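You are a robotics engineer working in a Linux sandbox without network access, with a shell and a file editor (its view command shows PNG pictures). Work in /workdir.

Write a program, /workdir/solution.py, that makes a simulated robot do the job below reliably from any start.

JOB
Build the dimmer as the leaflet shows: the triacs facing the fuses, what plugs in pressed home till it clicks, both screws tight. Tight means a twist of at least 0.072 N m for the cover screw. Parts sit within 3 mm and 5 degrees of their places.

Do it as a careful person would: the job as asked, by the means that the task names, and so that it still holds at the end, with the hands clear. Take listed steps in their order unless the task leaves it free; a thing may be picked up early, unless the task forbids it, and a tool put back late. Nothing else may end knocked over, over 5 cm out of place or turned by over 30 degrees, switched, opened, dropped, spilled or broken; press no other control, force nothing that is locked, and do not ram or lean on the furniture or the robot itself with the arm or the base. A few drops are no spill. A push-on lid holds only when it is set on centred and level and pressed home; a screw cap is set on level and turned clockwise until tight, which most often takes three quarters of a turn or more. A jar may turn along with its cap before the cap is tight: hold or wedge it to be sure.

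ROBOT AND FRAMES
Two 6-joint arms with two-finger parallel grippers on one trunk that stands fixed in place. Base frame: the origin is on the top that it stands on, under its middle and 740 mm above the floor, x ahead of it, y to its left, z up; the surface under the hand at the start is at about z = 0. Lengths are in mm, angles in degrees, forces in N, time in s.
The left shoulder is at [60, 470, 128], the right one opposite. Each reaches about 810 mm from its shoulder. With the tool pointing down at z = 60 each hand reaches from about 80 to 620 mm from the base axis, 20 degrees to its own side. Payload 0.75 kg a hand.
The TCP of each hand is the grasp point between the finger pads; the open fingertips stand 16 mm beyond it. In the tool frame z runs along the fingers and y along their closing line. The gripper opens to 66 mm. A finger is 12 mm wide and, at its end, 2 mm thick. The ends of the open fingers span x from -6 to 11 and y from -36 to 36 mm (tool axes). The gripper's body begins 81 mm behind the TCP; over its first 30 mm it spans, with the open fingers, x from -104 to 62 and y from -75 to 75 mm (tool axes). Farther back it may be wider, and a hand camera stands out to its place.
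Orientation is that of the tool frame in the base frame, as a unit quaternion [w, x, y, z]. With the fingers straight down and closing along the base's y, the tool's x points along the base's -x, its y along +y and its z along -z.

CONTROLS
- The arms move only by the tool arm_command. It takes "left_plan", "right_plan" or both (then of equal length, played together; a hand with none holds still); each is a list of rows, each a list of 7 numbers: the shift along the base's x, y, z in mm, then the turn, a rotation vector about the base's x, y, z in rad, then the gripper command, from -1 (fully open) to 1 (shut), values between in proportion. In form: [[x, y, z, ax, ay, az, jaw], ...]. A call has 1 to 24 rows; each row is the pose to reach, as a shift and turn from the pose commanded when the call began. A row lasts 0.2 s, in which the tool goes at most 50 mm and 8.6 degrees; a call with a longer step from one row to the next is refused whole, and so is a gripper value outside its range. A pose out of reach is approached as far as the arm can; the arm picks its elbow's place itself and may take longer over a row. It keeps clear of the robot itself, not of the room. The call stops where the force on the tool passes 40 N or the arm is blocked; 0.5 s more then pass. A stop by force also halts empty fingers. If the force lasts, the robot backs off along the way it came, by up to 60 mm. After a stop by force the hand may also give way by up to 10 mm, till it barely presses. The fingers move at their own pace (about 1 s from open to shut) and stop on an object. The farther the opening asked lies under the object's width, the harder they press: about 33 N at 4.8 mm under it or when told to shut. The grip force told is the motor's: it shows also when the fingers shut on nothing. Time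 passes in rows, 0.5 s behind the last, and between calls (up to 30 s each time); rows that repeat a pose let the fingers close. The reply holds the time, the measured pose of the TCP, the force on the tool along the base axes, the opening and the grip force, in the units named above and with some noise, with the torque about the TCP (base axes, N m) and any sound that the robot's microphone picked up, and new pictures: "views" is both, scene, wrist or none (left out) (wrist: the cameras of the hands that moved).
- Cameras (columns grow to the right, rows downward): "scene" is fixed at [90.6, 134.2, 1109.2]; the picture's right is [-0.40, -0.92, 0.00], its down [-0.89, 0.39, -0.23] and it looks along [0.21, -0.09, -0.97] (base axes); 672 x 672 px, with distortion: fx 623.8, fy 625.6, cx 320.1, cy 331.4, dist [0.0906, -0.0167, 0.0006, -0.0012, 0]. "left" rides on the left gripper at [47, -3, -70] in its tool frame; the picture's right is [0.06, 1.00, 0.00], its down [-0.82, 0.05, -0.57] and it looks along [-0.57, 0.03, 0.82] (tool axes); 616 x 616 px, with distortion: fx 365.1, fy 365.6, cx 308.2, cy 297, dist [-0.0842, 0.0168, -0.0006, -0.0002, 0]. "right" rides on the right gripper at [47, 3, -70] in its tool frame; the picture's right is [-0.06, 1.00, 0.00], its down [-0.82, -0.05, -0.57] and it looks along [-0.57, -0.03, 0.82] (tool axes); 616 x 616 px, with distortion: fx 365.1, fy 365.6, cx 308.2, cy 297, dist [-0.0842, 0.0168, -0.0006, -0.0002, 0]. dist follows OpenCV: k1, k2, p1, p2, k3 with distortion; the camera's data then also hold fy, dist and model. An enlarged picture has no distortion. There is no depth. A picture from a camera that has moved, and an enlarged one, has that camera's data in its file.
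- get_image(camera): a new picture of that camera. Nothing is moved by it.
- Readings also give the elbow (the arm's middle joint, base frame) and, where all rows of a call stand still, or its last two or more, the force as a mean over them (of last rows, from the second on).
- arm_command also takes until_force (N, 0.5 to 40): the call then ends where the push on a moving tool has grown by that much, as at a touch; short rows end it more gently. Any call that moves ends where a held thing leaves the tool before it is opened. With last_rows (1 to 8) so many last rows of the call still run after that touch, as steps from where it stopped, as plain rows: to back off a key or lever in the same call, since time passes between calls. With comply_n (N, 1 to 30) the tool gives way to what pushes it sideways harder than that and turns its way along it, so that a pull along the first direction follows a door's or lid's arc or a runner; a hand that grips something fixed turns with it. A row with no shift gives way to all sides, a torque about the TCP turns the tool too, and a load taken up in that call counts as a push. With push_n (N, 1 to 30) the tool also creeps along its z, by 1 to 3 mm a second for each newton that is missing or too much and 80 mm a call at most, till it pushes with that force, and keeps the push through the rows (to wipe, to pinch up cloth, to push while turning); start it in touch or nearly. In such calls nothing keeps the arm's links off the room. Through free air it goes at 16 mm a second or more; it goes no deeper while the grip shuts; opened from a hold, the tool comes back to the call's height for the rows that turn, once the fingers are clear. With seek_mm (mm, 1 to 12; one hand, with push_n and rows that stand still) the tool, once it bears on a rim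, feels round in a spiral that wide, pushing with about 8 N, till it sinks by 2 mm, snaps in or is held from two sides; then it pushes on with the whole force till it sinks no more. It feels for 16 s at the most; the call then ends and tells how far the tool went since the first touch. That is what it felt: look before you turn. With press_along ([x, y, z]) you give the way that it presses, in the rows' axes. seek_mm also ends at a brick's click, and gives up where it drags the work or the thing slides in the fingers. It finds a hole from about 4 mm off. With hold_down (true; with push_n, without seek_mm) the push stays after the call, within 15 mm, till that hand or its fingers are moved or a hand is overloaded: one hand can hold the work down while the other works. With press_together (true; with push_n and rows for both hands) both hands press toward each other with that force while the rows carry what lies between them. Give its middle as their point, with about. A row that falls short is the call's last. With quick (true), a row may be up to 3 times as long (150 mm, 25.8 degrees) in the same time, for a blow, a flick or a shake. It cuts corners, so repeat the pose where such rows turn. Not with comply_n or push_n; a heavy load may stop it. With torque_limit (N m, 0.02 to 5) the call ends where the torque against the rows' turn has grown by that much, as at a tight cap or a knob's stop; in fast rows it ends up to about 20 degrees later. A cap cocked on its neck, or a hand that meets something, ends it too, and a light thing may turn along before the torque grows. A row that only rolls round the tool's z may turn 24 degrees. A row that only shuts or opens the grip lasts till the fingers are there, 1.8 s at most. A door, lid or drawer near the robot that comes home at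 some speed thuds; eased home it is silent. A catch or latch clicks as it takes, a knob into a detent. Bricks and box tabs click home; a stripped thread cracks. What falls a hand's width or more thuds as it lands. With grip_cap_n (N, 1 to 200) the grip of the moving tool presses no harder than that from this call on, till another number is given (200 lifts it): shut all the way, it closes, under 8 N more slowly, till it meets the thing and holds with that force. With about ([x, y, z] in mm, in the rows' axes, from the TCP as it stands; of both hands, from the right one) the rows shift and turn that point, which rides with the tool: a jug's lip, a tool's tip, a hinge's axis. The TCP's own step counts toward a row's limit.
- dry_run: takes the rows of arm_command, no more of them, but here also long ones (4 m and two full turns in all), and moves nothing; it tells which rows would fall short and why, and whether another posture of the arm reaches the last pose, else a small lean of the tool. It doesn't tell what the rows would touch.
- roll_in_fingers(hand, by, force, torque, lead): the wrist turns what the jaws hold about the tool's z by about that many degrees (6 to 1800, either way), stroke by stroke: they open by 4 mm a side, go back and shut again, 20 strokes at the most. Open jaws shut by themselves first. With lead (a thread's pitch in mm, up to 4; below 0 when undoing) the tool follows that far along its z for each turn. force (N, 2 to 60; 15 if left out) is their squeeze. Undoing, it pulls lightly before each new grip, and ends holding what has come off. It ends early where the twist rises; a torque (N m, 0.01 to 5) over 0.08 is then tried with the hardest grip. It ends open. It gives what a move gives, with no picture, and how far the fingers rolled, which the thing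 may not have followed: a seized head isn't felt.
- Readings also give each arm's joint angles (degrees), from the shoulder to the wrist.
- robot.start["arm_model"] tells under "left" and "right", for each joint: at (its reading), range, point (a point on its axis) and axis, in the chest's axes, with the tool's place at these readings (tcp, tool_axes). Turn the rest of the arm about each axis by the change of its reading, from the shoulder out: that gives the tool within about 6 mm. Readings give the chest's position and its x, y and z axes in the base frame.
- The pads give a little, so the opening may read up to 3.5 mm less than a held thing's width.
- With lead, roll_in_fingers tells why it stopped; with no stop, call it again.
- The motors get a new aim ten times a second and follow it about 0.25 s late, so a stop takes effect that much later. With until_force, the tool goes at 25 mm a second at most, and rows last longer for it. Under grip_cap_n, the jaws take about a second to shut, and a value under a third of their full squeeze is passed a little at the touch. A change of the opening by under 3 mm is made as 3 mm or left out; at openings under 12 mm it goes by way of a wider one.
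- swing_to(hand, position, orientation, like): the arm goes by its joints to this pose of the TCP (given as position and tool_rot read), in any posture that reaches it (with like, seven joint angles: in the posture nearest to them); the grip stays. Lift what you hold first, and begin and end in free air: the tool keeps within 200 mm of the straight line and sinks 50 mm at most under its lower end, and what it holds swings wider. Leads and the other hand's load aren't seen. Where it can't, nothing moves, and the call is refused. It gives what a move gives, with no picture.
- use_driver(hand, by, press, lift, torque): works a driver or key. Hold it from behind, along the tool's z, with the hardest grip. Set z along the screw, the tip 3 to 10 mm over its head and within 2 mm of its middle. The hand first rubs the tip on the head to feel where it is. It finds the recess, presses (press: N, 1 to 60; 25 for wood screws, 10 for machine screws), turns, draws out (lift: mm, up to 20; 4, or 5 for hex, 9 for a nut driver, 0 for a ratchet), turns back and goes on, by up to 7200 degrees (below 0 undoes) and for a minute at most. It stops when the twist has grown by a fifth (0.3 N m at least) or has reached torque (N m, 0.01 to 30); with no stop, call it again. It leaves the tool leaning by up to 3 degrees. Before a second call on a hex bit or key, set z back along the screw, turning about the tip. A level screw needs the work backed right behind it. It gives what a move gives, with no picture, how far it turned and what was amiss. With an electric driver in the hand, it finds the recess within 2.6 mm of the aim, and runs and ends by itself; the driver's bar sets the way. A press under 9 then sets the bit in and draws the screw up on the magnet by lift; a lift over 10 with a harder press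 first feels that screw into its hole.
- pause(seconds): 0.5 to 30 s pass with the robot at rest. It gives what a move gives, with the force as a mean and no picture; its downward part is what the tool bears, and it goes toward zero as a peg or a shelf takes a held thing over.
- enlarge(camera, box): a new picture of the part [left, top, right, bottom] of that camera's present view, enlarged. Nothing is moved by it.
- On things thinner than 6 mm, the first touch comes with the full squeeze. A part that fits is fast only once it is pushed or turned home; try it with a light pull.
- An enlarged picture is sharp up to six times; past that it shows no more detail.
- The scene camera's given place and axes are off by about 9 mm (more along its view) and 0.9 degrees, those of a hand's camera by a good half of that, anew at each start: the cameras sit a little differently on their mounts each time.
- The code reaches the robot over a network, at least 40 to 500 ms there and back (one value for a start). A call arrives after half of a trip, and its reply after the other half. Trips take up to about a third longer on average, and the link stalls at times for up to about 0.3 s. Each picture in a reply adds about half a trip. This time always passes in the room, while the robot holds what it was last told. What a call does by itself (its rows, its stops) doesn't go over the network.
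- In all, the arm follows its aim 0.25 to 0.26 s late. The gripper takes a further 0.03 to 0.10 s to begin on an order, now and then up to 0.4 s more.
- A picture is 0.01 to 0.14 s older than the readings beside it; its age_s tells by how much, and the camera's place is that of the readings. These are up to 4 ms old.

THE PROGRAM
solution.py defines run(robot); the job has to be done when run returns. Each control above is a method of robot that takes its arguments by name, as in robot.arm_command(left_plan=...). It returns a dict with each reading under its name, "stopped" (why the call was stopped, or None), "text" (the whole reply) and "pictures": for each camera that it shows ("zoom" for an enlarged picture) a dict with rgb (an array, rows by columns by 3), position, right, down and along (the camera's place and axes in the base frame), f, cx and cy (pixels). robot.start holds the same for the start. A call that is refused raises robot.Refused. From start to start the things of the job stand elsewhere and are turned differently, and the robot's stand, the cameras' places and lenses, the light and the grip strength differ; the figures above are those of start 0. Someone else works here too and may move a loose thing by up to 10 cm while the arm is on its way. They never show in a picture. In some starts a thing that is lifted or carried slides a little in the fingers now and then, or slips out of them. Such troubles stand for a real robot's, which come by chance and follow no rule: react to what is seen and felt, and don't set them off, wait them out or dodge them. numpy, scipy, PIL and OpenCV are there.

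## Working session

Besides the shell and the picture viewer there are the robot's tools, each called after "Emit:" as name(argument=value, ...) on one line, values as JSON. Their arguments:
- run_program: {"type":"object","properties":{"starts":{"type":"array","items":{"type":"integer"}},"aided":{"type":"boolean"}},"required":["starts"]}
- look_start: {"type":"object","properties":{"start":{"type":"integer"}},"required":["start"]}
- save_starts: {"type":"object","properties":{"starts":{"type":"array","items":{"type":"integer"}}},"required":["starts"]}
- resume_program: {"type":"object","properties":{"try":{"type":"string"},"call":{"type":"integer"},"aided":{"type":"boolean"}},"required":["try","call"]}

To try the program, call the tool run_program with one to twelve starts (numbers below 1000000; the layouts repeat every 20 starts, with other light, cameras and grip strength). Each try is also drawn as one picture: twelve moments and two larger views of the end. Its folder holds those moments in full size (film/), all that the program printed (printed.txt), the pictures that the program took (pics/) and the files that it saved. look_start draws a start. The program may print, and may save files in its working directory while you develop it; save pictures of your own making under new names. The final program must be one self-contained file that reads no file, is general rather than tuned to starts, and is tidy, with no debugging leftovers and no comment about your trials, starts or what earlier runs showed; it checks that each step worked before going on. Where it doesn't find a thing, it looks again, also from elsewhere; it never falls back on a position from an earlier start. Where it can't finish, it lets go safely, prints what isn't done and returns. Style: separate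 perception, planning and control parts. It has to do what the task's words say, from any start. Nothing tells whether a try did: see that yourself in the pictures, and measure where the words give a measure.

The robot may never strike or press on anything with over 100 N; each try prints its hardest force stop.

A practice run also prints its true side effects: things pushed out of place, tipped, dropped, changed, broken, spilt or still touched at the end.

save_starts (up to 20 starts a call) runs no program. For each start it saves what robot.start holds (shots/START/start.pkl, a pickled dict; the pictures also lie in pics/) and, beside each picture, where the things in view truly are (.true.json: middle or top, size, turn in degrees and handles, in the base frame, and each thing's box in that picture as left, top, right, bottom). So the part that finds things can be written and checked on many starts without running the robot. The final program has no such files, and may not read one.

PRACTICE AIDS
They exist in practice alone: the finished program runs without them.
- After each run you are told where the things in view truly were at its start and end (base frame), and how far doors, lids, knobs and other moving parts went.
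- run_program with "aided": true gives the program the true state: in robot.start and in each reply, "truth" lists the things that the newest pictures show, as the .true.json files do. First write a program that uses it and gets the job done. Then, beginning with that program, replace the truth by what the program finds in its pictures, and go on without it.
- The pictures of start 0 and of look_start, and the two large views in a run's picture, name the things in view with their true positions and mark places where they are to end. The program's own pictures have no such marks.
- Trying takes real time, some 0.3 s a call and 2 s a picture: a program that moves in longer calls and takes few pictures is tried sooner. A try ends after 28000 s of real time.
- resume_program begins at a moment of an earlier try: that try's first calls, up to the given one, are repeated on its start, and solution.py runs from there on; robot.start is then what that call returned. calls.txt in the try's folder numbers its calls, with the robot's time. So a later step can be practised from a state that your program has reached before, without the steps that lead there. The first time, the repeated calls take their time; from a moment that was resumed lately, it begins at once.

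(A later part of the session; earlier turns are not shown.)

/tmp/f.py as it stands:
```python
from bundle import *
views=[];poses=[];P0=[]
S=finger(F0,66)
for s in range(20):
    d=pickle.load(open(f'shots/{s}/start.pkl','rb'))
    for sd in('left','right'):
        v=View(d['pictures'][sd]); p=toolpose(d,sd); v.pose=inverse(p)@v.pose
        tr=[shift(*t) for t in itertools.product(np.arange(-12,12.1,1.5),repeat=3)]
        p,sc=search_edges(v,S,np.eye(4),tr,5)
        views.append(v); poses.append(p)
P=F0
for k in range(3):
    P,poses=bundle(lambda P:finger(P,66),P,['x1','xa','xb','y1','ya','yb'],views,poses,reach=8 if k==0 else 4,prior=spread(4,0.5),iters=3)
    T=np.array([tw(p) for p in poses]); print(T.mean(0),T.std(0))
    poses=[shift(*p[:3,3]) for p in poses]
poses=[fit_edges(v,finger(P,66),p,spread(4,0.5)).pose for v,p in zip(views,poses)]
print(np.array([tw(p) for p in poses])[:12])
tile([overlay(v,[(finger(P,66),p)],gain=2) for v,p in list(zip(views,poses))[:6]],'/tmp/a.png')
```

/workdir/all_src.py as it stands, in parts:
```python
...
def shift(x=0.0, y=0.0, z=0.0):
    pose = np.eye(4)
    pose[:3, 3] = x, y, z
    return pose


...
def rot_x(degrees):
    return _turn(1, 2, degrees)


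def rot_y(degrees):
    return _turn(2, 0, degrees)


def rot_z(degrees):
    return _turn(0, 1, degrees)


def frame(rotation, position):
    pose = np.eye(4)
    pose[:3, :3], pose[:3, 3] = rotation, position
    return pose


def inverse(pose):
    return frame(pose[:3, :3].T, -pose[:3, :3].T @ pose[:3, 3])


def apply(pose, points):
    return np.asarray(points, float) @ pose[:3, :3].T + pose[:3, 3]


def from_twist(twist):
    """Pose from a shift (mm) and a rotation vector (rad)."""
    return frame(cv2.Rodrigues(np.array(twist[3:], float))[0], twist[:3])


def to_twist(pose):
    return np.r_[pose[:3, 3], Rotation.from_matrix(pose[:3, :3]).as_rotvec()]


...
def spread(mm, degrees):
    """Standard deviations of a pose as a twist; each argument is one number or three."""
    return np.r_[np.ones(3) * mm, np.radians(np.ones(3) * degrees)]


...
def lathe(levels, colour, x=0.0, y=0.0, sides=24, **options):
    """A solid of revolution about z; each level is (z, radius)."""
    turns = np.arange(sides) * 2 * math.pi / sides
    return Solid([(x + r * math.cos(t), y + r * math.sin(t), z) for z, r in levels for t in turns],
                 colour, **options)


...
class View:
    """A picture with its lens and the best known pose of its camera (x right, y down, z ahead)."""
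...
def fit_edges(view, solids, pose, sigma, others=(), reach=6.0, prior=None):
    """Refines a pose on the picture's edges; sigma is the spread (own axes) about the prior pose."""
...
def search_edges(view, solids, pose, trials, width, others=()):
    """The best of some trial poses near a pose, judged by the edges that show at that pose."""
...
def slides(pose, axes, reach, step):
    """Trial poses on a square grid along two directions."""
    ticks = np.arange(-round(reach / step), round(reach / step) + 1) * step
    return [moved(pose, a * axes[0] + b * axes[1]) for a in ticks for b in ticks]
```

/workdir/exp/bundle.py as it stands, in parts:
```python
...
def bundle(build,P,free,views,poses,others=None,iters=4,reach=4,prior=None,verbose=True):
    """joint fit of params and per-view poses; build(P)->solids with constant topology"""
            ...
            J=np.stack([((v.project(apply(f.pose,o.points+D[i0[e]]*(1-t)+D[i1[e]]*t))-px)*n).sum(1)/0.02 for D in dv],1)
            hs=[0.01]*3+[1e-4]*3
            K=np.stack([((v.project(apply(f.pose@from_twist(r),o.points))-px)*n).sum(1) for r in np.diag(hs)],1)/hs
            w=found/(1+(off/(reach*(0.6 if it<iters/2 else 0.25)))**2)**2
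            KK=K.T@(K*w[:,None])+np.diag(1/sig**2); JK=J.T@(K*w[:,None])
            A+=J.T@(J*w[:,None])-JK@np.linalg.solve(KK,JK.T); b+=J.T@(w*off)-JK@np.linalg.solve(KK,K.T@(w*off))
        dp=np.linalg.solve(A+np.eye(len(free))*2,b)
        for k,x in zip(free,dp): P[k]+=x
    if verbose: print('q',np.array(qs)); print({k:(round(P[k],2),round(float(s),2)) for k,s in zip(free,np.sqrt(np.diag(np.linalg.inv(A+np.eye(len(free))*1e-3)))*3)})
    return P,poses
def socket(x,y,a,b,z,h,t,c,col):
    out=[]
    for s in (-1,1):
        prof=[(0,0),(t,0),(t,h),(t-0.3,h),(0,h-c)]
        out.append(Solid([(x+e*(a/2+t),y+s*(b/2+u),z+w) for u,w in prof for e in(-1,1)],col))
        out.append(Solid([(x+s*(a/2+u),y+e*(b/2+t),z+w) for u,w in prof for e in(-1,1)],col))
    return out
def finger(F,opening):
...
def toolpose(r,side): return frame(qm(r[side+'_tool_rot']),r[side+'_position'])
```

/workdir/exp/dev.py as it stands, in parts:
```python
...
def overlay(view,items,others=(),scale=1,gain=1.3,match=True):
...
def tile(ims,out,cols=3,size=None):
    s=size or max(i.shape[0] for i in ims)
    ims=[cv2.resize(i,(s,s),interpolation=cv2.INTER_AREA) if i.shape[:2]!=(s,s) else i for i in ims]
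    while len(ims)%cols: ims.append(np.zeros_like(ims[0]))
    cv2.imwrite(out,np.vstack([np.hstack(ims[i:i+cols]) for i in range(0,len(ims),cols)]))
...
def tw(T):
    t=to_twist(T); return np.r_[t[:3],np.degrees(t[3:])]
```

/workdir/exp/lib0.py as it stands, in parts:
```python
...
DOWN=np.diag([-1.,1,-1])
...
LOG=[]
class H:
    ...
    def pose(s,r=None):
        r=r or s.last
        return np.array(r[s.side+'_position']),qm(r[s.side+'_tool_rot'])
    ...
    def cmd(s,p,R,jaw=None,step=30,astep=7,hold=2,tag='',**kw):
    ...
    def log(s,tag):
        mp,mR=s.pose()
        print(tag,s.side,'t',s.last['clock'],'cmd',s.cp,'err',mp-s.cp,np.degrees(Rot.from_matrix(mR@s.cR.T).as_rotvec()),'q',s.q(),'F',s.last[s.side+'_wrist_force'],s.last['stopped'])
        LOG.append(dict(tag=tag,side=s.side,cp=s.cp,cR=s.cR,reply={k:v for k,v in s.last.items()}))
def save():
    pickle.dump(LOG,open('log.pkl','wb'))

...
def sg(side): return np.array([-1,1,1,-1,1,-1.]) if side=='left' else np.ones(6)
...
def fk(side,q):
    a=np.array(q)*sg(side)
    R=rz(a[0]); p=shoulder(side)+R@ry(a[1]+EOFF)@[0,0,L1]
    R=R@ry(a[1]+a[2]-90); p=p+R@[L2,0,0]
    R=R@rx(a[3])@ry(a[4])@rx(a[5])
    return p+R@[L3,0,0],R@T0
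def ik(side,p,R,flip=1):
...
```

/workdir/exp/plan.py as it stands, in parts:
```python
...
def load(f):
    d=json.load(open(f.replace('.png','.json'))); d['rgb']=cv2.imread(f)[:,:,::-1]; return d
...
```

View /tmp/a.png

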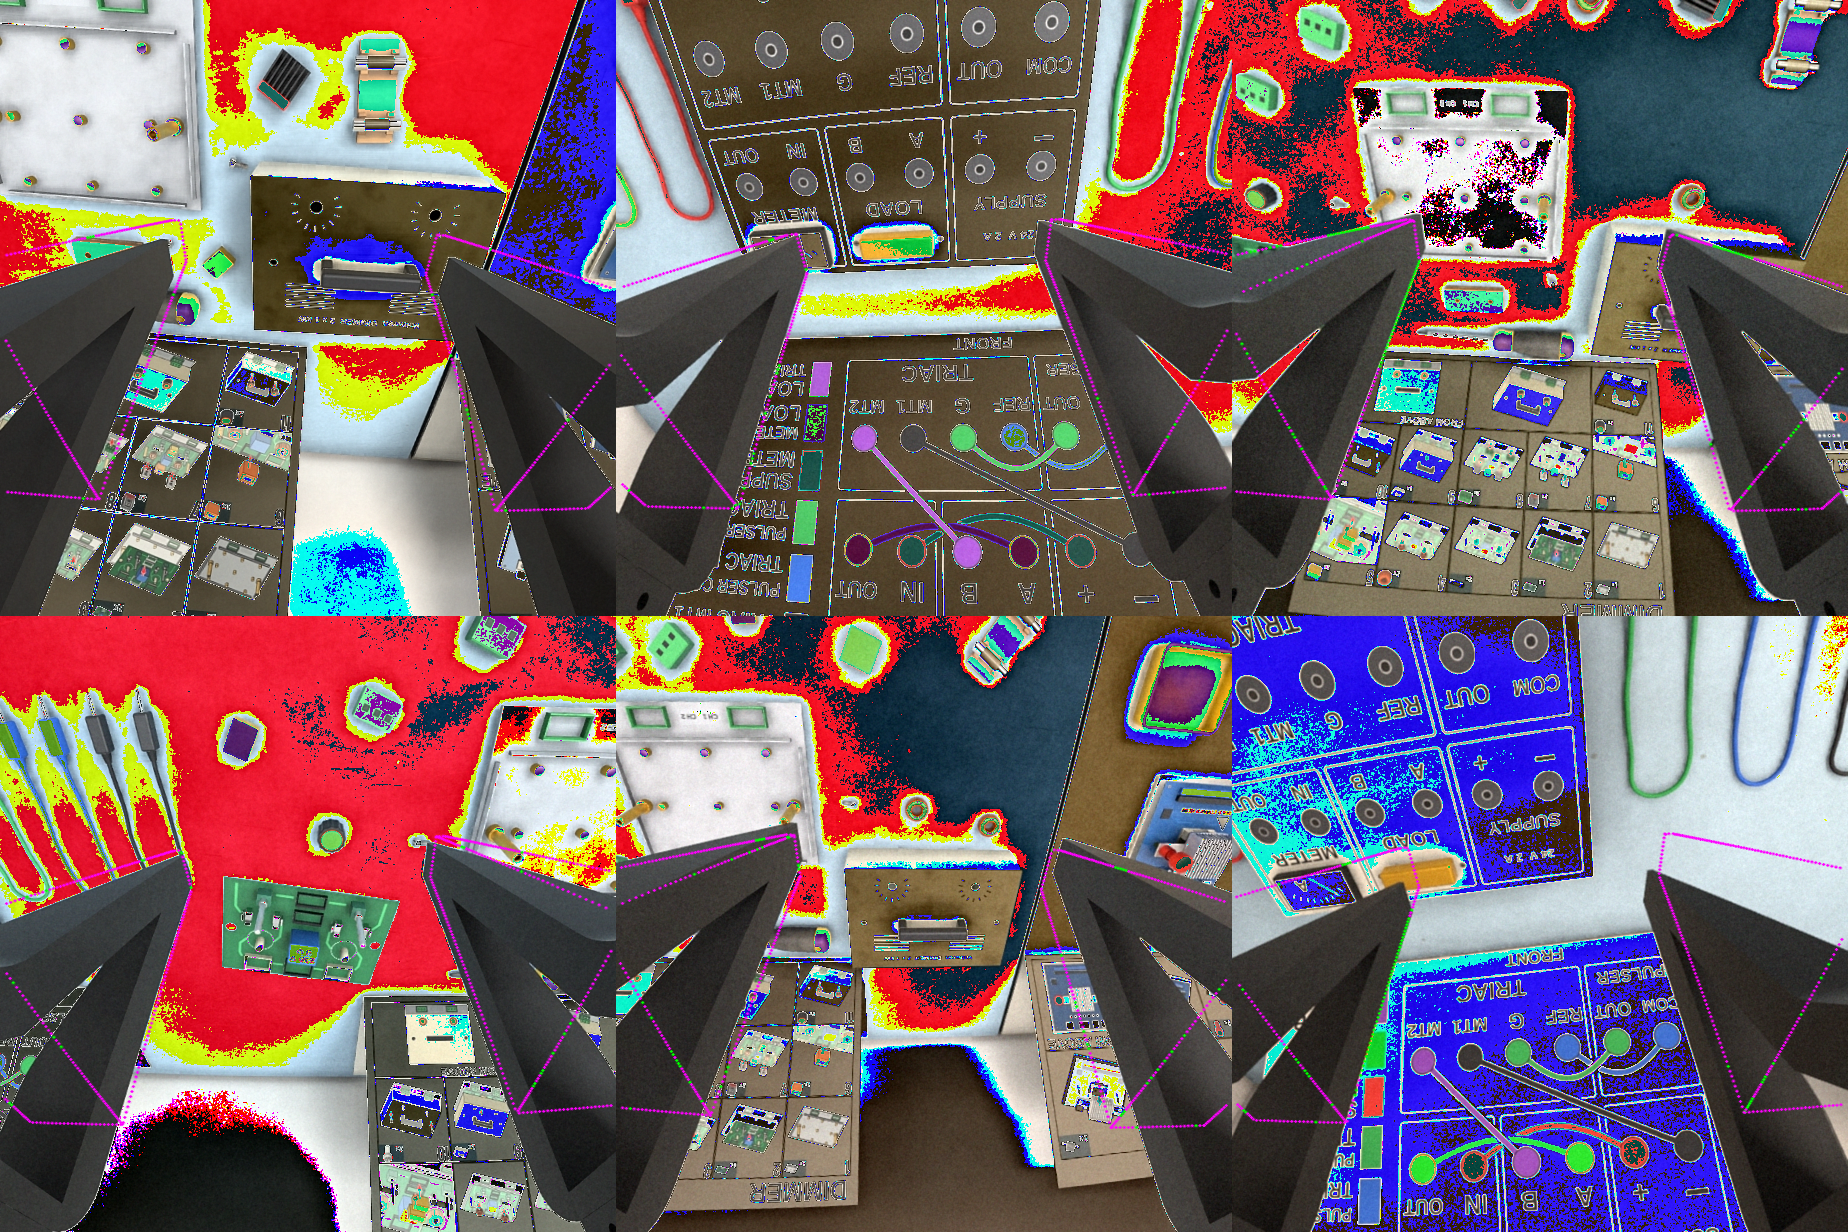

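```bash
cd /workdir; cat > py <<'E'
#!/bin/bash
cd /workdir; PYTHONPATH=$PYTHONPATH:/workdir/exp exec python3 "$@"
E
chmod +x py; rm /tmp/a.png; time ./py /tmp/f.py
```

```text
q [0.89 0.92 0.9  0.91 0.88 0.92 0.92 0.92 0.9  0.91 0.87 0.92 0.88 0.9  0.9  0.9  0.93 0.86 0.94 0.89 0.91 0.92 0.89 0.91 0.89 0.9  0.91 0.95 0.86 0.92 0.88 0.88 0.91
 0.93 0.91 0.9  0.84 0.89 0.86 0.92]
{'x1': (np.float64(7.7), 0.16), 'xa': (np.float64(18.79), 2.07), 'xb': (np.float64(12.66), 0.87), 'y1': (np.float64(1.29), 0.31), 'ya': (np.float64(5.66), 1.06), 'yb': (np.float64(23.55), 2.61)}
[-1.34 -0.05 -0.84  0.01  1.39  0.03] [4.24 3.18 4.57 0.32 0.3  0.37]
q [0.97 1.   0.98 0.96 0.95 0.97 0.99 0.98 0.97 0.99 0.96 0.99 0.96 0.96 0.97 0.97 0.98 0.9  0.99 0.98 0.98 0.99 0.98 0.99 0.97 0.97 0.93 1.   0.93 0.98 0.95 0.97 0.98
 1.   1.   0.97 0.92 0.98 0.93 0.97]
{'x1': (np.float64(7.4), 0.13), 'xa': (np.float64(18.49), 2.01), 'xb': (np.float64(12.38), 0.86), 'y1': (np.float64(1.48), 0.32), 'ya': (np.float64(5.43), 1.02), 'yb': (np.float64(23.97), 2.58)}
[-1.03 -0.05  0.81  0.01  1.23  0.03] [4.25 3.15 4.56 0.33 0.3  0.34]
q [0.98 0.99 0.98 0.96 0.95 0.98 0.99 0.98 0.97 0.99 0.96 0.99 0.96 0.96 0.97 0.97 0.98 0.9  1.   0.98 0.98 0.99 0.98 0.99 0.96 0.97 0.93 1.   0.93 0.98 0.94 0.97 0.97
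 1.   0.99 0.97 0.92 0.97 0.92 0.97]
{'x1': (np.float64(7.39), 0.13), 'xa': (np.float64(18.55), 2.02), 'xb': (np.float64(12.27), 0.86), 'y1': (np.float64(1.49), 0.32), 'ya': (np.float64(5.41), 1.03), 'yb': (np.float64(23.98), 2.59)}
[-1.   -0.05  0.81  0.02  1.13  0.03] [4.25 3.15 4.56 0.33 0.3  0.33]
[[  1.31  -0.07 -10.24  -0.13   0.63   0.52]
 [ -1.15  -1.71   5.8   -0.16   0.93  -0.32]
 [  1.12   0.5    4.66  -0.07   1.5    0.17]
 [ -1.24  -1.19   3.03   0.     0.91   0.14]
 [  5.3    1.53  -0.88   0.12   1.38  -0.07]
 [ -7.97  -3.81  -0.97  -0.36   1.06  -0.12]
 [ -2.53  -3.14   1.53   0.92   0.94   0.12]
 [  2.49   6.59   3.52  -0.23   0.61  -0.68]
 [  0.07   2.8    0.04   0.26   1.15  -0.05]
 [  6.04   1.5    0.44  -0.13   1.61   0.31]
 [ -0.66   1.32  -2.84   0.22   1.06   0.51]
 [ -1.33  -3.13  -0.61  -0.02   0.53  -0.31]]
real	0m16.482s
user	0m15.012s
sys	0m1.310s
```

```bash
cd /workdir; cat >> exp/bundle.py <<'E'
F1=dict(x0=-2.6,x1=7.4,xa=18.55,xb=12.27,y0=0,y1=1.5,ya=5.4,yb=24,z=16)
GREY=(128,126,128);BRASS=(200,155,55);GREEN=(60,135,75)
B0=dict(w=196,yb=72,yf=-100,t=3,sx=60,sy=55,sr=4,sh=11,px=80,pr=5,ph=58,fr=7,fh=11,tx=47,ty=-86,ta=30.6,tb=14.6,th=6,tt=2,tc=2)
def base(P):
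    S=[box(P['w'],P['yb']-P['yf'],0,P['t'],GREY,0,(P['yb']+P['yf'])/2)]
    for s in (-1,1):
        S+=[box(170,3,2,10,GREY,0,s*67.5,fit=False),box(3,120,2,10,GREY,s*93.5,0,fit=False)]
        S+=[lathe([(2,P['pr']),(P['ph']-1.5,P['pr']),(P['ph'],P['pr']-1.2)],BRASS,s*P['px']),rod(P['fr'],2,P['fh'],BRASS,s*P['px'])]
        S+=socket(s*P['tx'],P['ty'],P['ta'],P['tb'],P['t'],P['th'],P['tt'],P['tc'],GREEN)
    for i in (-1,0,1):
        for j in (-1,0,1): S.append(rod(P['sr'],2,P['sh'],BRASS,i*P['sx'],j*P['sy']))
    return S
def calib_fingers(v,opening=66):
    S=finger(F1,opening)
    tr=[shift(*t) for t in itertools.product(np.arange(-13.5,13.6,1.5),repeat=3)]
    p,sc=search_edges(v,S,np.eye(4),tr,5)
    return fit_edges(v,S,p,spread(4,0.35),reach=8)
E
cat > /tmp/f.py <<'E'
from bundle import *
S=base(B0); views=[];poses=[];others=[];meta=[]
for st in (0,2):
    Lg=[e for e in pickle.load(open(f'runs/007_start{st}/log.pkl','rb')) if e['tag']=='v']
    r=Lg[0]['reply']; v=View(r['pictures']['left']); v.pose=inverse(toolpose(r,'left'))@v.pose
    f=calib_fingers(v); camF=inverse(v.pose)@f.pose; print(tw(f.pose),f.quality)
    B=shift(372,207,0)@rot_z(-90)
    for e in Lg:
        r=e['reply']; v=View(r['pictures']['left']); ot=[(finger(F1,66),v.pose@camF)]
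        p=B
        for w,re,stp in ((10,40,4),(5,6,1.5)):
            tr=[t@shift(0,0,dz)@rot_z(a) for t in slides(p,np.eye(3),re,stp) for a in (-4,-2,0,2,4) for dz in (-10,0,10)]
            p,sc=search_edges(v,S,p,tr,w,ot)
        f=fit_edges(v,S,p,spread(20,5),ot,reach=14); f=fit_edges(v,S,f.pose,spread(20,5),ot,reach=6)
        print(round(sc,2),round(f.quality,2),tw(inverse(B)@f.pose))
        views.append(v);poses.append(f.pose);others.append(ot);meta.append((st,r,f.quality,e['cp'],e['cR']))
pickle.dump(([ (m[0],{k:x for k,x in m[1].items()},m[2],m[3],m[4]) for m in meta],poses,[o[0][1] for o in others]),open('/tmp/bv.pkl','wb'))
tile([overlay(views[k],[(S,poses[k])],others[k]) for k in (0,3,7,26)],'/tmp/a.png',2)
E
time ./py /tmp/f.py
```

```text
[  1.35  -0.11 -10.13  -0.13   0.56   0.53] 0.9405405405405406
0.54 0.68 [ 4.81  2.33 22.05  3.1  -0.12 -2.8 ]
0.4 0.65 [ 0.11  8.04 17.27  2.87 -0.45 -2.21]
0.47 0.56 [ 0.14  3.6  16.35  2.81 -0.65 -2.55]
0.51 0.67 [-7.32 -2.98 19.01  3.08  1.33 -2.27]
0.49 0.7 [ 7.26  3.22 16.04  2.23 -0.67 -2.88]
0.54 0.68 [ 6.01  0.1  16.56  1.87 -0.67 -3.21]
0.63 0.74 [-2.49 -5.88 15.92  1.21  0.71 -3.87]
0.56 0.75 [ 0.81 -1.25 17.07  1.82  0.06 -3.13]
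0.51 0.68 [-1.57  1.36 15.47  2.65  0.32 -2.91]
0.5 0.69 [-1.7   7.11 15.16  3.49 -0.14 -2.25]
0.53 0.58 [-1.2   3.06 17.28  2.55  0.21 -2.74]
0.55 0.72 [-6.71  7.05 16.03  2.79  0.14 -2.27]
0.55 0.75 [-7.27  5.59 15.6   2.33 -0.12 -1.99]
0.6 0.71 [ 2.92  5.51 14.76  1.52 -0.47 -2.29]
0.52 0.66 [ 5.65  4.77 21.11  2.82 -0.38 -2.74]
0.39 0.61 [-1.16  4.14 17.13  3.4   0.15 -2.63]
0.56 0.75 [-2.88  9.16 11.72  3.52 -0.28 -1.74]
0.47 0.8 [10.65 -4.39 21.13  1.93 -0.31 -3.55]
0.56 0.7 [-0.38  7.06 12.36  2.68 -0.58 -2.17]
0.45 0.71 [-0.4  -0.59 19.52  3.1   0.56 -2.59]
0.41 0.6 [ 3.57  5.72 14.54  2.7  -0.6  -2.5 ]
0.57 0.68 [-0.56  3.95 12.34  2.54 -0.13 -2.7 ]
0.45 0.68 [ 0.74  1.53 20.59  2.67  0.65 -2.49]
0.5 0.69 [ 3.42 -0.   23.53  3.02  0.07 -2.68]
[ 4.98  1.56 -0.91  0.18  1.21 -0.08] 0.9818181818181818
0.46 0.66 [ 49.08 -17.38   6.91  -1.84  -3.7    2.81]
0.28 0.72 [ 51.75 -13.6    9.25  -1.44  -4.13   2.8 ]
0.48 0.52 [47.93 -9.57 10.75 -1.96 -3.48  2.85]
0.47 0.71 [43.17  4.09 21.34 -0.54 -3.73  3.29]
0.37 0.72 [ 51.01 -12.53   6.24  -1.15  -3.23   1.49]
0.42 0.67 [ 50.11 -11.46   5.39  -2.16  -3.53   1.7 ]
0.49 0.7 [50.26 -1.43 14.72 -0.64 -3.98  2.59]
0.5 0.72 [50.64 -4.15 13.37 -1.43 -3.49  2.28]
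0.46 0.67 [47.79 -5.96 13.5  -0.69 -3.27  3.12]
0.32 0.72 [ 51.8  -12.29  10.08  -0.64  -3.77   3.  ]
0.32 0.28 [-39.87 -16.94   3.86  -5.64  11.27   0.81]
0.38 0.4 [-34.03 -16.76   0.3   -3.09  -3.17   2.53]
0.25 0.29 [33.2  -6.55 -8.02 -0.08 -4.3   2.42]
0.41 0.38 [ 44.44 -10.68 -20.46   1.56  -0.92   0.36]
0.28 0.33 [-44.8  -23.86  -3.22  -0.9   -1.95   2.39]
0.23 0.21 [54.26 25.82 18.38 13.26 -3.59  1.75]
0.31 0.37 [ 55.52 -13.19  -3.18  -1.51   7.69  -0.01]
0.63 0.8 [ 41.03 -21.55  -3.71  -3.16  -3.     2.93]
0.38 0.74 [52.06 -9.24 10.93 -1.26 -3.46  1.94]
0.41 0.6 [45.37 -5.93 12.9  -0.6  -3.48  3.57]
0.48 0.6 [ 47.95 -11.05   8.29  -1.78  -3.64   2.79]
0.43 0.68 [49.88 -8.36 11.95 -0.44 -3.5   2.68]
0.45 0.64 [48.64 -8.13 14.49 -1.13 -3.38  3.05]
0.53 0.69 [ 43.53 -12.19  10.    -1.87  -3.13   3.4 ]
real	0m36.631s
user	0m32.605s
sys	0m2.793s
```

```bash
cd /workdir; cat > /tmp/f.py <<'E'
from bundle import *
meta,poses,fing=pickle.load(open('/tmp/bv.pkl','rb'))
views=[View(m[1]['pictures']['left']) for m in meta]; others=[[(finger(F1,66),f)] for f in fing]
S=base(B0)
for k in range(48):
    if meta[k][2]<0.5:
        p=poses[26]
        for w,re,stp in ((10,24,4),(5,6,1.5)):
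            tr=[t@shift(0,0,dz)@rot_z(a) for t in slides(p,np.eye(3),re,stp) for a in (-2,0,2) for dz in (-10,0,10)]
            p,sc=search_edges(views[k],S,p,tr,w,others[k])
        poses[k]=fit_edges(views[k],S,p,spread(20,5),others[k],reach=14).pose
P,poses=bundle(base,B0,[k for k in B0 if k not in('w','tc')],views,poses,others,reach=5,iters=5)
pickle.dump((P,poses),open('/tmp/bv2.pkl','wb'))
tile([overlay(views[k],[(base(P),poses[k])],others[k]) for k in (0,3,7,26)],'/tmp/a.png',2)
E
sed -i 's/(round(P\[k\],2),round/(round(float(P[k]),2),round/' exp/bundle.py; time ./py /tmp/f.py
```

```text
q [0.8  0.68 0.71 0.71 0.8  0.76 0.85 0.76 0.77 0.72 0.69 0.7  0.79 0.8  0.82 0.63 0.78 0.86 0.78 0.84 0.75 0.79 0.72 0.81 0.82 0.8  0.59 0.79 0.77 0.69 0.79 0.72 0.7
 0.72 0.65 0.74 0.81 0.73 0.79 0.63 0.79 0.84 0.75 0.74 0.65 0.72 0.8  0.82]
{'yb': (71.97, 0.14), 'yf': (-99.72, 0.11), 't': (7.63, 0.31), 'sx': (59.85, 0.09), 'sy': (54.82, 0.09), 'sr': (3.87, 0.04), 'sh': (15.64, 0.34), 'px': (79.74, 0.09), 'pr': (4.46, 0.06), 'ph': (59.49, 0.38), 'fr': (6.79, 0.09), 'fh': (15.37, 0.4), 'tx': (46.78, 0.05), 'ty': (-86.62, 0.09), 'ta': (30.78, 0.11), 'tb': (14.75, 0.09), 'th': (6.53, 0.11), 'tt': (1.7, 0.05)}
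real	0m18.008s
user	0m17.107s
sys	0m0.609s
```

View /tmp/a.png

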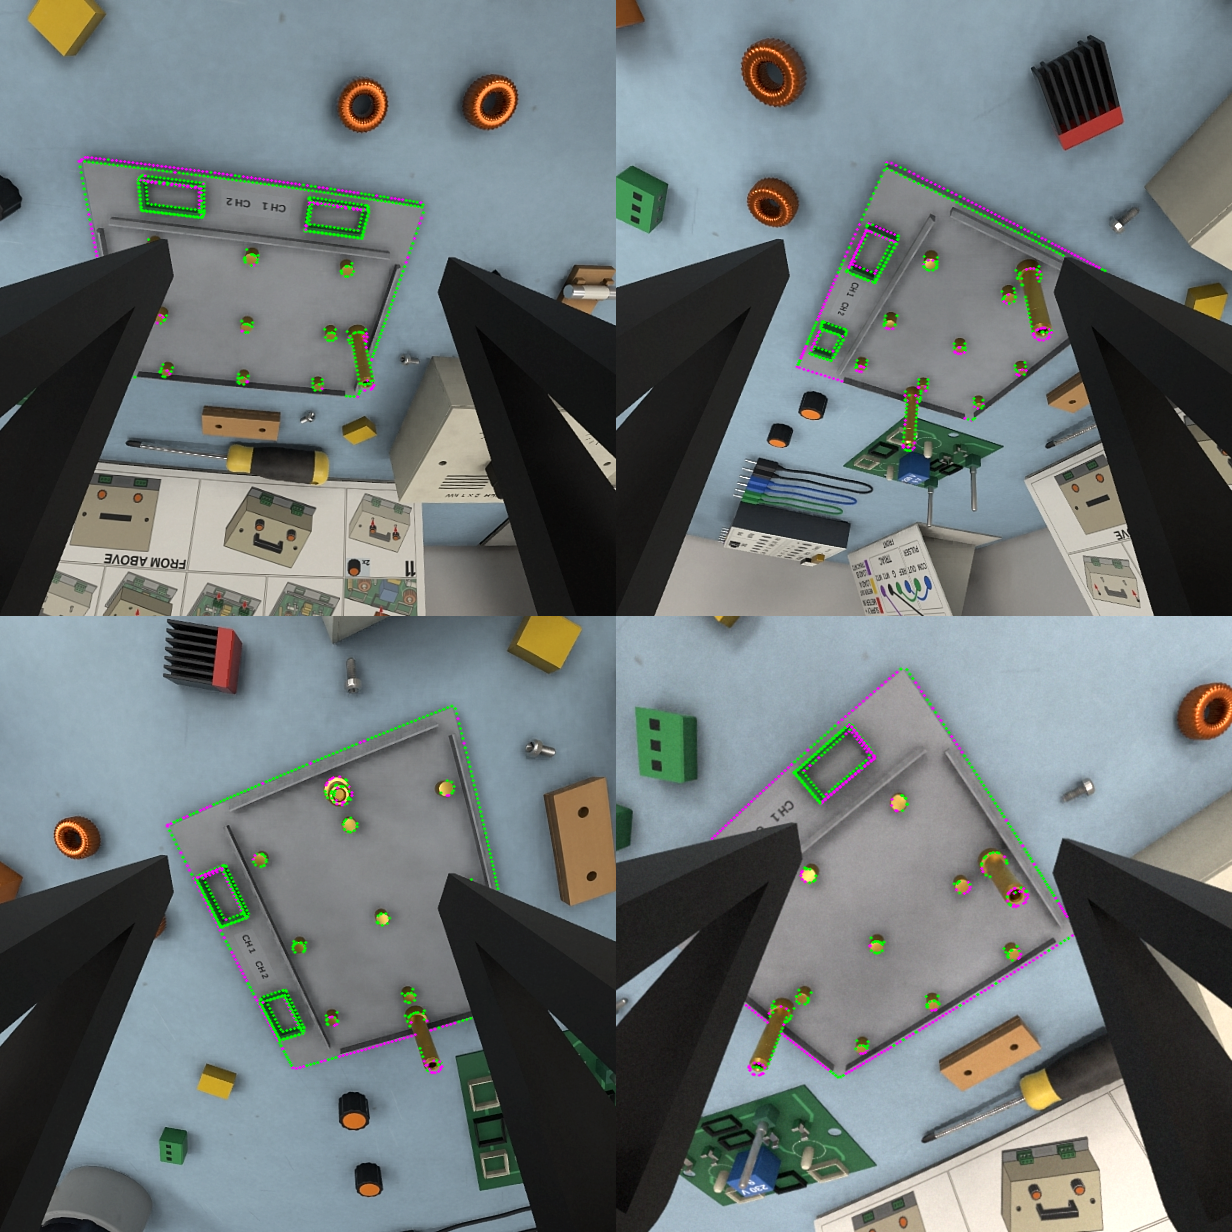

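```bash
cd /workdir; cat > /tmp/f.py <<'E'
from bundle import *
import lib0
meta,_,fing=pickle.load(open('/tmp/bv.pkl','rb')); P,poses=pickle.load(open('/tmp/bv2.pkl','rb'))
views=[View(m[1]['pictures']['left']) for m in meta]
X0=np.array([to_twist(inverse(toolpose(m[1],'left'))@v.pose) for m,v in zip(meta,views)]); print(X0.mean(0),X0.std(0)*[1,1,1,57,57,57])
X0=from_twist(X0.mean(0))
def FK(q):
    p,R=lib0.fk('left',q); return frame(R,p)
def joints(q):
    a=q*lib0.sg('left'); s=lib0.sg('left')
    T=shift(60,470,128)@rot_z(a[0]); out=[(T[:3,3],T[:3,2]*s[0])]
    out.append((T[:3,3],T[:3,1])); T=T@rot_y(a[1]+11.227)@shift(0,0,305.85); out.append((T[:3,3],T[:3,1]))
    T=T@rot_y(a[2]-90-11.227); out.append((T[:3,3],T[:3,0]*s[3])); T=T@shift(300)@rot_x(a[3]); out.append((T[:3,3],T[:3,1])); T=T@rot_y(a[4]); out.append((T[:3,3],T[:3,0]*s[5]))
    return out
def grav(q):
    J=joints(q); T=FK(q)
    ms=[(0.79,(J[1][0]*.3+J[2][0]*.7),1),(0.32,J[2][0]*.55+J[4][0]*.45,2),(0.41,J[2][0]*.1+J[4][0]*.9,3),(0.115,apply(T,[0,0,-155]),4),(0.6,apply(T,[-18,0,-90]),5)]
    return np.array([sum(np.cross(c-p,[0,0,-9.81e-3*m])@a for m,c,k in ms if k>=j) for j,(p,a) in enumerate(J)])
for st,idx in ((0,range(24)),(2,range(24,48))):
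    Q=[];C=[];D=[];prev=None
    for k in idx:
        T=views[k].pose@inverse(X0); q=lib0.ik('left',T[:3,3],T[:3,:3]); Q.append(q); C.append(inverse(poses[k])@views[k].pose)
        D.append(np.sign(q-prev) if prev is not None else np.zeros(6)); prev=q
    G=np.array([grav(q) for q in Q]); D=np.array(D)
    if st==0: print('G',G.mean(0),G.std(0))
    def res(x,mode,raw=False):
        W=poses[idx[0]]@from_twist(x[:6]); X=from_twist(x[6:12])@X0; r=[]
        if mode<0: W=poses[idx[0]]@from_twist(x[:6]); 
        else: W=shift(x[0],x[1],0)@shift(372,207,0)@rot_z(-90+x[2])@shift(0,0,x[3])
        for q,c,g,d in zip(Q,C,G,D):
            dq=np.zeros(6)
            if mode>=0: dq=dq+x[12:18]
            if mode>=1: dq=dq+x[18:24]*g
            if mode>=2: dq=dq+x[24:30]*np.tanh(g/0.05)*(mode==2)+x[24:30]*d*(mode==3)
            e=tw(inverse(W@c@inverse(X))@FK(q+dq)); r.append(e)
        r=np.array(r)
        if raw: return r
        return np.r_[(r/[.5,.5,.5,.15,.15,.15]).ravel(),x[6:9]/4,x[9:12]/0.008,x[12:18]/3,x[18:24]/1,x[24:]/1,x[:6]/30]
    for mode in (-1,0,1,2,3):
        s=least_squares(res,np.zeros(30),args=(mode,),loss='soft_l1'); r=res(s.x,mode,True)
        print(st,mode,'rms',np.sqrt((r**2).mean(0)),'W',s.x[:4],'X',s.x[6:9],np.degrees(s.x[9:12]),'\n   off',s.x[12:18],'flex',s.x[18:24],'lash',s.x[24:])
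E
time ./py /tmp/f.py
```

```text
[ 47.42  -2.8  -69.68  -0.49  -0.46   1.46] [0.43 0.54 0.17 0.08 0.08 0.08]
G [ 0.    5.41  3.44  0.04 -0.03 -0.  ] [0.   1.32 0.08 0.1  0.1  0.  ]
0 -1 rms [1.05 1.5  3.03 0.57 0.45 0.41] W [ -8.36  -0.96 -21.3   -0.01] X [-0.93 -0.45 15.33] [ 0.38  0.48 -2.44] 
   off [0. 0. 0. 0. 0. 0.] flex [0. 0. 0. 0. 0. 0.] lash [0. 0. 0. 0. 0. 0.]
0 0 rms [0.67 0.63 0.46 0.22 0.32 0.1 ] W [-9.65  4.07 -0.1   2.93] X [-0.33 -0.15 11.37] [ 0.22  0.34 -0.05] 
   off [-0.2  -0.23 -0.22  1.76  2.17  1.9 ] flex [0. 0. 0. 0. 0. 0.] lash [0. 0. 0. 0. 0. 0.]
0 1 rms [0.67 0.62 0.47 0.22 0.32 0.1 ] W [-9.43  3.86 -0.09  3.6 ] X [-0.24 -0.15 10.71] [ 0.21  0.34 -0.05] 
   off [-0.21 -0.14 -0.15  1.78  2.18  1.9 ] flex [ 0.   -0.01 -0.04 -0.49 -0.17  0.07] lash [0. 0. 0. 0. 0. 0.]
0 2 rms [0.67 0.63 0.47 0.21 0.32 0.09] W [-9.44  3.87 -0.09  3.51] X [-0.24 -0.15 10.74] [ 0.22  0.34 -0.05] 
   off [-0.21 -0.13 -0.11  1.78  2.17  1.91] flex [-0.   -0.01 -0.05 -0.5  -0.28  0.02] lash [ 0.   -0.01 -0.01  0.    0.02  0.41]
0 3 rms [0.64 0.6  0.47 0.22 0.32 0.1 ] W [-9.6   4.02 -0.07  4.01] X [-0.21 -0.16 10.48] [ 0.21  0.35 -0.05] 
   off [-0.2  -0.27  0.02  1.77  2.2   1.93] flex [-0.    0.01 -0.08 -0.41 -0.08  0.07] lash [ 0.   -0.03 -0.04  0.02 -0.02 -0.  ]
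2 -1 rms [2.36 2.68 3.86 0.58 0.7  0.58] W [ 4.24  8.39 -7.12  0.01] X [-6.14 -1.99  9.08] [-0.07 -0.02  0.82] 
   off [0. 0. 0. 0. 0. 0.] flex [0. 0. 0. 0. 0. 0.] lash [0. 0. 0. 0. 0. 0.]
2 0 rms [1.07 0.74 0.94 0.32 0.55 0.13] W [  5.26 -26.59   2.39   1.52] X [-5.22 -1.43  2.57] [ 0.01 -0.13  0.01] 
   off [-0.85  0.09 -0.29 -4.11  1.87 -0.13] flex [0. 0. 0. 0. 0. 0.] lash [0. 0. 0. 0. 0. 0.]
2 1 rms [1.08 0.72 0.96 0.31 0.52 0.14] W [  6.19 -27.48   2.42  -0.57] X [-5.43 -1.48  3.49] [ 0.03 -0.13 -0.  ] 
   off [-0.82  0.72 -1.55 -4.12  1.79 -0.08] flex [ 0.   -0.06  0.31  0.08  0.36  0.03] lash [0. 0. 0. 0. 0. 0.]
2 2 rms [1.08 0.72 0.96 0.31 0.52 0.13] W [  6.19 -27.44   2.43  -0.71] X [-5.43 -1.5   3.61] [ 0.04 -0.12 -0.  ] 
   off [-0.82  0.64 -1.41 -4.12  1.79 -0.07] flex [-0.   -0.06  0.31 -0.14  0.18  0.01] lash [ 0.    0.07 -0.14  0.05  0.03  0.19]
2 3 rms [1.08 0.67 0.92 0.3  0.53 0.15] W [  6.18 -27.64   2.4   -0.41] X [-5.34 -1.52  2.76] [ 0.01 -0.12  0.01] 
   off [-0.83  0.76 -1.35 -4.12  1.66 -0.09] flex [ 0.   -0.06  0.28  0.01 -0.04  0.03] lash [-0.05 -0.05 -0.06 -0.02 -0.09 -0.02]
real	0m18.744s
user	0m18.249s
sys	0m0.051s
```

```bash
cd /workdir; cat >> /tmp/f.py <<'E'
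    s=least_squares(res,np.zeros(30),args=(0,),loss='soft_l1'); x=s.x
    W=shift(x[0],x[1],0)@shift(372,207,0)@rot_z(-90+x[2])@shift(0,0,x[3]); X=from_twist(x[6:12])@X0
    rows=[]
    for k,q,c,g,d in zip(idx,Q,C,G,D):
        T=W@c@inverse(X); dq=lib0.ik('left',T[:3,3],T[:3,:3])-q-x[12:18]
        rows.append(np.r_[g[3:5],dq,tw(inverse(W@c)@FK(q+x[12:18])@X),q[5]])
    rows=np.array(rows); print(rows[np.argsort(rows[:,1])])
E
sed -i 's/for mode in (-1,0,1,2,3):/for mode in ():/' /tmp/f.py; ./py /tmp/f.py
```

```text
[ 47.42  -2.8  -69.68  -0.49  -0.46   1.46] [0.43 0.54 0.17 0.08 0.08 0.08]
G [ 0.    5.41  3.44  0.04 -0.03 -0.  ] [0.   1.32 0.08 0.1  0.1  0.  ]
[[  -0.14   -0.23   -0.     -0.31    0.44    0.03   -0.38   -0.07   -0.54    0.79   -0.07    0.14    0.2     0.09   42.63]
 [   0.2    -0.19   -0.07    0.54   -0.87   -0.01    0.51   -0.15    1.32    0.7     0.      0.13   -0.1    -0.12  128.4 ]
 [  -0.01   -0.17    0.04    0.08   -0.16   -0.04    0.16    0.05    0.2    -0.25    0.24   -0.09   -0.06   -0.01   -4.41]
 [   0.12   -0.17    0.18    0.08   -0.01   -0.22    0.01    0.19    0.55   -0.62   -0.29   -0.18   -0.23   -0.06  -37.93]
 [  -0.02   -0.16    0.25   -0.58    0.61   -0.31   -0.59    0.45    0.91    1.76    0.67    0.59   -0.43    0.03    1.97]
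 [   0.02   -0.16   -0.08    0.11   -0.21    0.07    0.25   -0.11   -0.39   -0.51    0.37   -0.16    0.08    0.01    5.6 ]
 [   0.16   -0.09    0.06    0.1    -0.13   -0.18    0.16    0.     -0.23   -0.29    0.25   -0.22   -0.     -0.04  -57.64]
 [  -0.04   -0.06    0.43   -1.22    1.42   -0.55   -1.36    0.34   -1.62    3.52    1.42    1.2     0.33    0.17   42.68]
 [  -0.03   -0.05   -0.1     0.01   -0.11    0.13    0.11   -0.01    0.07   -0.54    0.46   -0.11    0.04    0.12   41.27]
 [   0.06   -0.04    0.21   -0.55    0.7    -0.19   -0.62    0.44    2.1    -0.16   -0.21    0.     -0.56   -0.17  -73.83]
 [  -0.01   -0.04    0.04    0.37   -0.33    0.03    0.19   -0.13   -0.14    1.74   -0.59    0.22    0.02   -0.18  159.13]
 [  -0.04   -0.02    0.04   -0.21    0.24   -0.04   -0.22   -0.01   -0.29    0.6     0.23    0.18    0.09    0.01   31.11]
 [   0.07   -0.02   -0.12   -0.08    0.15    0.12   -0.19   -0.23   -0.18   -0.43   -0.34   -0.13    0.15    0.01   88.67]
 [  -0.      0.      0.01    0.03    0.15    0.06   -0.33   -0.02    0.17    0.24   -1.11    0.15    0.06    0.02   -3.2 ]
 [   0.02    0.01   -0.03    0.15   -0.25    0.04    0.33   -0.1    -0.22   -0.57    0.3    -0.22    0.09   -0.    -12.43]
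 [  -0.01    0.01   -0.01    0.11   -0.22   -0.03    0.3     0.05   -0.04   -0.56    0.38   -0.17   -0.08    0.01    4.89]
 [   0.1     0.01   -0.11    0.13   -0.12    0.06    0.06   -0.19    0.38   -0.44   -0.41   -0.08   -0.01   -0.08   74.58]
 [  -0.01    0.03    0.12   -0.43    0.64   -0.13   -0.56    0.11   -1.56   -0.04   -0.2     0.      0.3     0.21  105.44]
 [   0.28    0.03    0.29    0.05    0.21   -0.53   -0.12    0.55   -0.26    1.32   -0.4     0.43    0.01   -0.06   85.77]
 [   0.1     0.04   -0.09   -0.3     0.44    0.05   -0.37    0.12    1.5     0.03   -0.1     0.03   -0.29    0.03 -102.9 ]
 [   0.12    0.07    0.07    0.49   -0.55   -0.03    0.5     0.19    1.63   -0.64    0.04   -0.18   -0.4    -0.14   57.3 ]
 [   0.      0.1    -0.29    0.03   -0.07    0.31    0.06   -0.44   -0.76   -0.37    0.04   -0.05    0.27    0.14    0.76]
 [   0.05    0.16   -0.06    0.02    0.06    0.01   -0.11   -0.08   -0.24    0.12   -0.41    0.03    0.03   -0.01   21.54]
 [  -0.14    0.16   -0.18    0.07   -0.16    0.15    0.2    -0.25   -0.52   -0.36    0.39    0.02    0.13    0.07  -47.35]]
[[  -0.14   -0.23   -0.05   -0.13    0.1     0.06   -0.23   -0.06   -0.19   -0.14    0.21    0.14    0.23    0.11   42.34]
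 [   0.19   -0.19    0.1    -1.16    2.07   -0.11   -1.5     0.27   -2.15   -0.8    -0.96   -0.29    0.48    0.32  128.23]
 [  -0.01   -0.17    0.1    -0.05    0.08   -0.12   -0.07    0.17    0.56    0.12    0.02    0.05   -0.19    0.     -4.46]
 [   0.12   -0.17   -0.16    0.34   -0.39    0.06    0.21   -0.37   -1.54   -0.41   -0.64   -0.11    0.32   -0.07  -37.72]
 [   0.01   -0.16   -0.1    -0.11    0.15    0.12   -0.17   -0.12   -0.51    0.29   -0.05    0.1     0.17    0.06    5.54]
 [  -0.02   -0.16    0.11   -0.64    0.59   -0.14   -0.61    0.25    0.31    1.47    1.24    0.68   -0.2     0.07    2.08]
 [   0.17   -0.1     0.     -0.07    0.26   -0.04   -0.16    0.15    0.51    0.41   -0.68   -0.04   -0.05    0.05  -57.51]
 [  -0.05   -0.07    0.6    -1.27    1.44   -0.75   -1.38    0.74   -0.79    4.      2.33    1.44    0.08    0.24   41.74]
 [  -0.03   -0.05   -0.23    0.3    -0.4     0.2     0.32   -0.35    0.13   -1.64   -0.22   -0.32    0.09   -0.06   40.95]
 [   0.06   -0.04   -0.14   -0.09    0.25    0.11   -0.26   -0.02    0.42    1.02   -0.66    0.15   -0.06    0.06  -73.48]
 [  -0.01   -0.03    0.21    0.19   -0.22   -0.29    0.11    0.15   -0.79    1.07    0.19    0.15    0.27    0.04  159.09]
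 [  -0.05   -0.02    0.18    0.23   -0.3    -0.16    0.2     0.27    1.25   -0.3    -0.08   -0.01   -0.24   -0.07   30.52]
 [   0.06   -0.02    1.3     0.24   -0.4    -1.75    0.39    2.02    0.98    4.44    2.29    1.76   -0.24    0.09   87.78]
 [  -0.01   -0.     -0.02    0.22   -0.45   -0.02    0.57   -0.1    -0.31   -1.33    1.06   -0.33    0.02   -0.06   -3.44]
 [   0.01    0.      0.53   -0.98    0.73   -0.78   -0.37    0.97    2.14    1.09    3.62    0.54   -0.98   -0.27  -12.84]
 [  -0.01    0.01   -0.05   -0.03    0.15    0.04   -0.18   -0.03   -0.22    0.44   -0.45    0.06    0.03    0.05    4.73]
 [   0.1     0.01   -0.2     0.32   -0.35    0.19    0.3    -0.3     0.81   -0.82   -0.64   -0.25   -0.16   -0.18   74.51]
 [  -0.01    0.03    0.16   -0.32    0.54   -0.21   -0.54    0.12   -1.28    0.47   -0.28    0.1     0.33    0.15  105.17]
 [   0.28    0.04   -0.06    0.2     0.1    -0.05   -0.09    0.01   -0.25    1.15   -1.1    -0.03   -0.13   -0.18   84.88]
 [   0.11    0.04    0.24   -0.24    0.33   -0.53   -0.16    0.62    0.6    -1.27    0.42   -0.45   -0.14    0.02 -102.15]
 [   0.12    0.07    0.04    0.36   -0.22    0.      0.16    0.04    1.01    0.11   -0.67   -0.15   -0.2    -0.15   56.88]
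 [  -0.      0.1    -0.7     0.42   -0.83    0.57    1.07   -1.18   -2.68   -2.49    1.07   -0.72    0.57    0.09    0.33]
 [   0.04    0.15   -0.41    0.15   -0.3     0.37    0.42   -0.65   -1.06   -1.16    0.24   -0.41    0.18    0.03   20.87]
 [  -0.14    0.15    0.16   -0.14    0.25   -0.13   -0.37    0.18    0.53    0.47   -0.53    0.11   -0.19   -0.16  -47.03]]
```

```bash
cd /workdir; cat >> exp/lib0.py <<'E'
def jac(side,q):
    p,R=fk(side,q); J=np.zeros((6,6))
    for j in range(6):
        d=np.zeros(6); d[j]=0.01; p2,R2=fk(side,q+d)
        J[:3,j]=(p2-p)/np.radians(.01)/1000; J[3:,j]=Rot.from_matrix(R2@R.T).as_rotvec()/np.radians(.01)
    return J
def qcmd(h,qs,tag='',**kw):
    rows=[]
    for q in qs:
        p,R=fk(h.side,q); rows.append([float(x) for x in [*(p-h.cp),*Rot.from_matrix(R@h.cR.T).as_rotvec(),h.jaw]])
    h.last=h.r.arm_command(**{h.side+'_plan':rows},**kw); h.cp,h.cR=p,R; h.log(tag)
E
cat > exp/e6.py <<'E'
def run(robot):
    L=H(robot,'left'); L.log=lambda tag:LOG.append(dict(tag=tag,side='left',cp=L.cp,cR=L.cR,reply=L.last))
    Rr=H(robot,'right'); Rr.cmd([300,-470,250],DOWN)
    rng=np.random.default_rng(1)
    L.cmd([360,200,120],DOWN)
    b=np.array([0.22,0.72,0.42,0.38,0.15,0.3])
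    for name,amp in [('none',[0,0]),('A',np.linspace(2,0.3,10)),('B',np.repeat(np.linspace(1.6,0.5,6),2)),('C',np.linspace(4,0.5,14)),('D',np.repeat(np.linspace(1.4,0.7,10),2))]:
        for k in range(10):
            q0=ik('left',[360,200,120]+rng.uniform(-3,3,3),DOWN)
            s=rng.choice([-1,1],6)
            qcmd(L,[q0+s*1.8,q0+s*1.8],tag='away')
            sign=(-1)**(np.arange(len(amp))//(2 if name in'BD' else 1))*rng.choice([-1,1])
            qcmd(L,[q0+a*g*b*[1,1,-1,1,1,1] for a,g in zip(amp,sign)]+[q0,q0],tag=name)
    save()
E
cat exp/lib0.py exp/e6.py > solution.py; cat > /tmp/an.py <<'E'
from lib0 import *
import sys
Lg=pickle.load(open('runs/004_start0/log.pkl','rb'))
E=[];T=[]
for e in Lg:
    r=e['reply']; q=np.delete(r['left_joint angles'],2); E.append(ik('left',e['cp'],e['cR'])-q); T.append(jac('left',q).T@np.r_[r['left_wrist_force'],r['left_moment']])
E=np.array(E);T=np.array(T)
for j in range(6):
    m=np.array([e['tag']==f'j{j}' for e in Lg])
    A=np.c_[np.radians(E[m,j]),np.ones(m.sum())]; x=np.linalg.lstsq(A,T[m,j],rcond=None)[0]; print(j,x,np.std(T[m,j]),np.std(A@x-T[m,j]), np.std(E[m,j]))
    print('  ',E[m,j]);print('  ',T[m,j])
E
./py /tmp/an.py
```

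```text
0 [-43.46  -0.1 ] 0.24640809277894496 0.2148609364900869 0.15904378187840082
   [ 0.09 -0.01 -0.11 -0.01  0.09  0.09 -0.11 -0.31 -0.21 -0.21 -0.31 -0.21 -0.21 -0.21 -0.21 -0.21 -0.11 -0.31 -0.11  0.09  0.09  0.09  0.09  0.09  0.19  0.19 -0.21]
   [-0.06 -0.53 -0.05 -0.31  0.15 -0.24  0.16  0.04  0.24  0.17  0.1   0.31  0.21  0.2   0.25 -0.3   0.21 -0.29  0.2  -0.42 -0.22 -0.13 -0.12 -0.44 -0.36  0.05  0.09]
1 [-57.73  -0.13] 0.7101178259559063 0.3443931784085796 0.6163468195102826
   [ 0.18  0.43  0.58  0.43  0.58  0.73  0.48  0.13 -0.12 -0.37 -0.62 -0.77 -1.02 -1.17 -0.82 -1.07 -1.02 -0.77 -0.52 -0.27 -0.02  0.23  0.48  0.53  0.68  0.53  0.03]
   [-0.74 -0.68 -0.59  0.28 -0.91 -1.4  -0.45  0.41 -0.1  -0.04  0.55  0.67  1.13  1.09  0.05  1.38  0.9   0.7  -0.09  0.12 -0.16 -0.78 -0.39 -0.48 -1.2  -0.41 -0.02]
2 [-199.72   -2.19] 1.1113002101978766 0.48128109772875616 0.28736540357437945
   [-0.53 -0.33 -0.33 -0.33 -0.33 -0.13 -0.43 -0.73 -1.03 -0.83 -0.83 -1.13 -1.13 -0.83 -0.93 -0.83 -0.93 -0.93 -0.63 -0.43 -0.43 -0.43 -0.43 -0.33 -0.43 -0.33 -0.93]
   [-1.41 -1.04 -1.5  -0.45 -1.41 -1.05 -0.65  0.37  1.17  1.35  1.49  1.45  1.71  0.13  1.42  0.89  1.54  0.7   0.08 -1.39 -0.41 -1.17 -0.62 -0.68 -1.31 -0.35  1.36]
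3 [-13.2   0.1] 0.12754239467978484 0.11053996747967723 0.2762674992440223
   [0.4 0.8 0.8 0.8 0.8 0.7 0.5 0.4 0.1 0.1 0.1 0.5 0.2 0.1 0.3 0.1 0.2 0.4 0.4 0.4 0.9 0.8 0.8 0.8 0.7 0.7 0.2]
   [ 0.13 -0.06 -0.07 -0.16  0.03 -0.33 -0.03  0.08  0.16  0.07 -0.07  0.24  0.15  0.14  0.04  0.07 -0.15  0.05 -0.11 -0.02  0.06 -0.06 -0.21 -0.11 -0.1  -0.13  0.03]
4 [-76.89   0.31] 0.4097087349813313 0.22090002220052538 0.2571341475216247
   [ 0.2  0.2  0.4  0.4  0.5  0.3  0.1 -0.2 -0.  -0.2 -0.2 -0.2  0.1 -0.1 -0.2  0.1 -0.1 -0.1  0.1  0.1  0.2  0.3  0.4  0.7  0.4  0.6 -0. ]
   [ 0.18  0.21 -0.14 -0.37 -0.34  0.39 -0.05  0.82  0.18  0.66  0.61  0.39 -0.3   0.65  0.62 -0.11  0.62  0.1   0.62  0.26  0.06 -0.3  -0.33 -0.74 -0.04 -0.5   0.09]
5 [-2.14 -0.02] 0.03042228321636394 0.028570777625705042 0.28021156028707733
   [ 0.09 -0.31 -0.11  0.19 -0.01  0.29 -0.21 -0.21 -0.21 -0.31 -0.31 -0.71 -0.41 -0.51 -0.51 -0.51 -0.21 -0.31 -0.01  0.29  0.19 -0.11  0.39 -0.31 -0.11  0.29 -0.21]
   [-0.03 -0.02 -0.04 -0.08 -0.05 -0.02 -0.07 -0.01 -0.03  0.    0.    0.04  0.   -0.01 -0.04 -0.03  0.02  0.01 -0.04 -0.04 -0.01 -0.05  0.01  0.06 -0.01 -0.03 -0.03]
```

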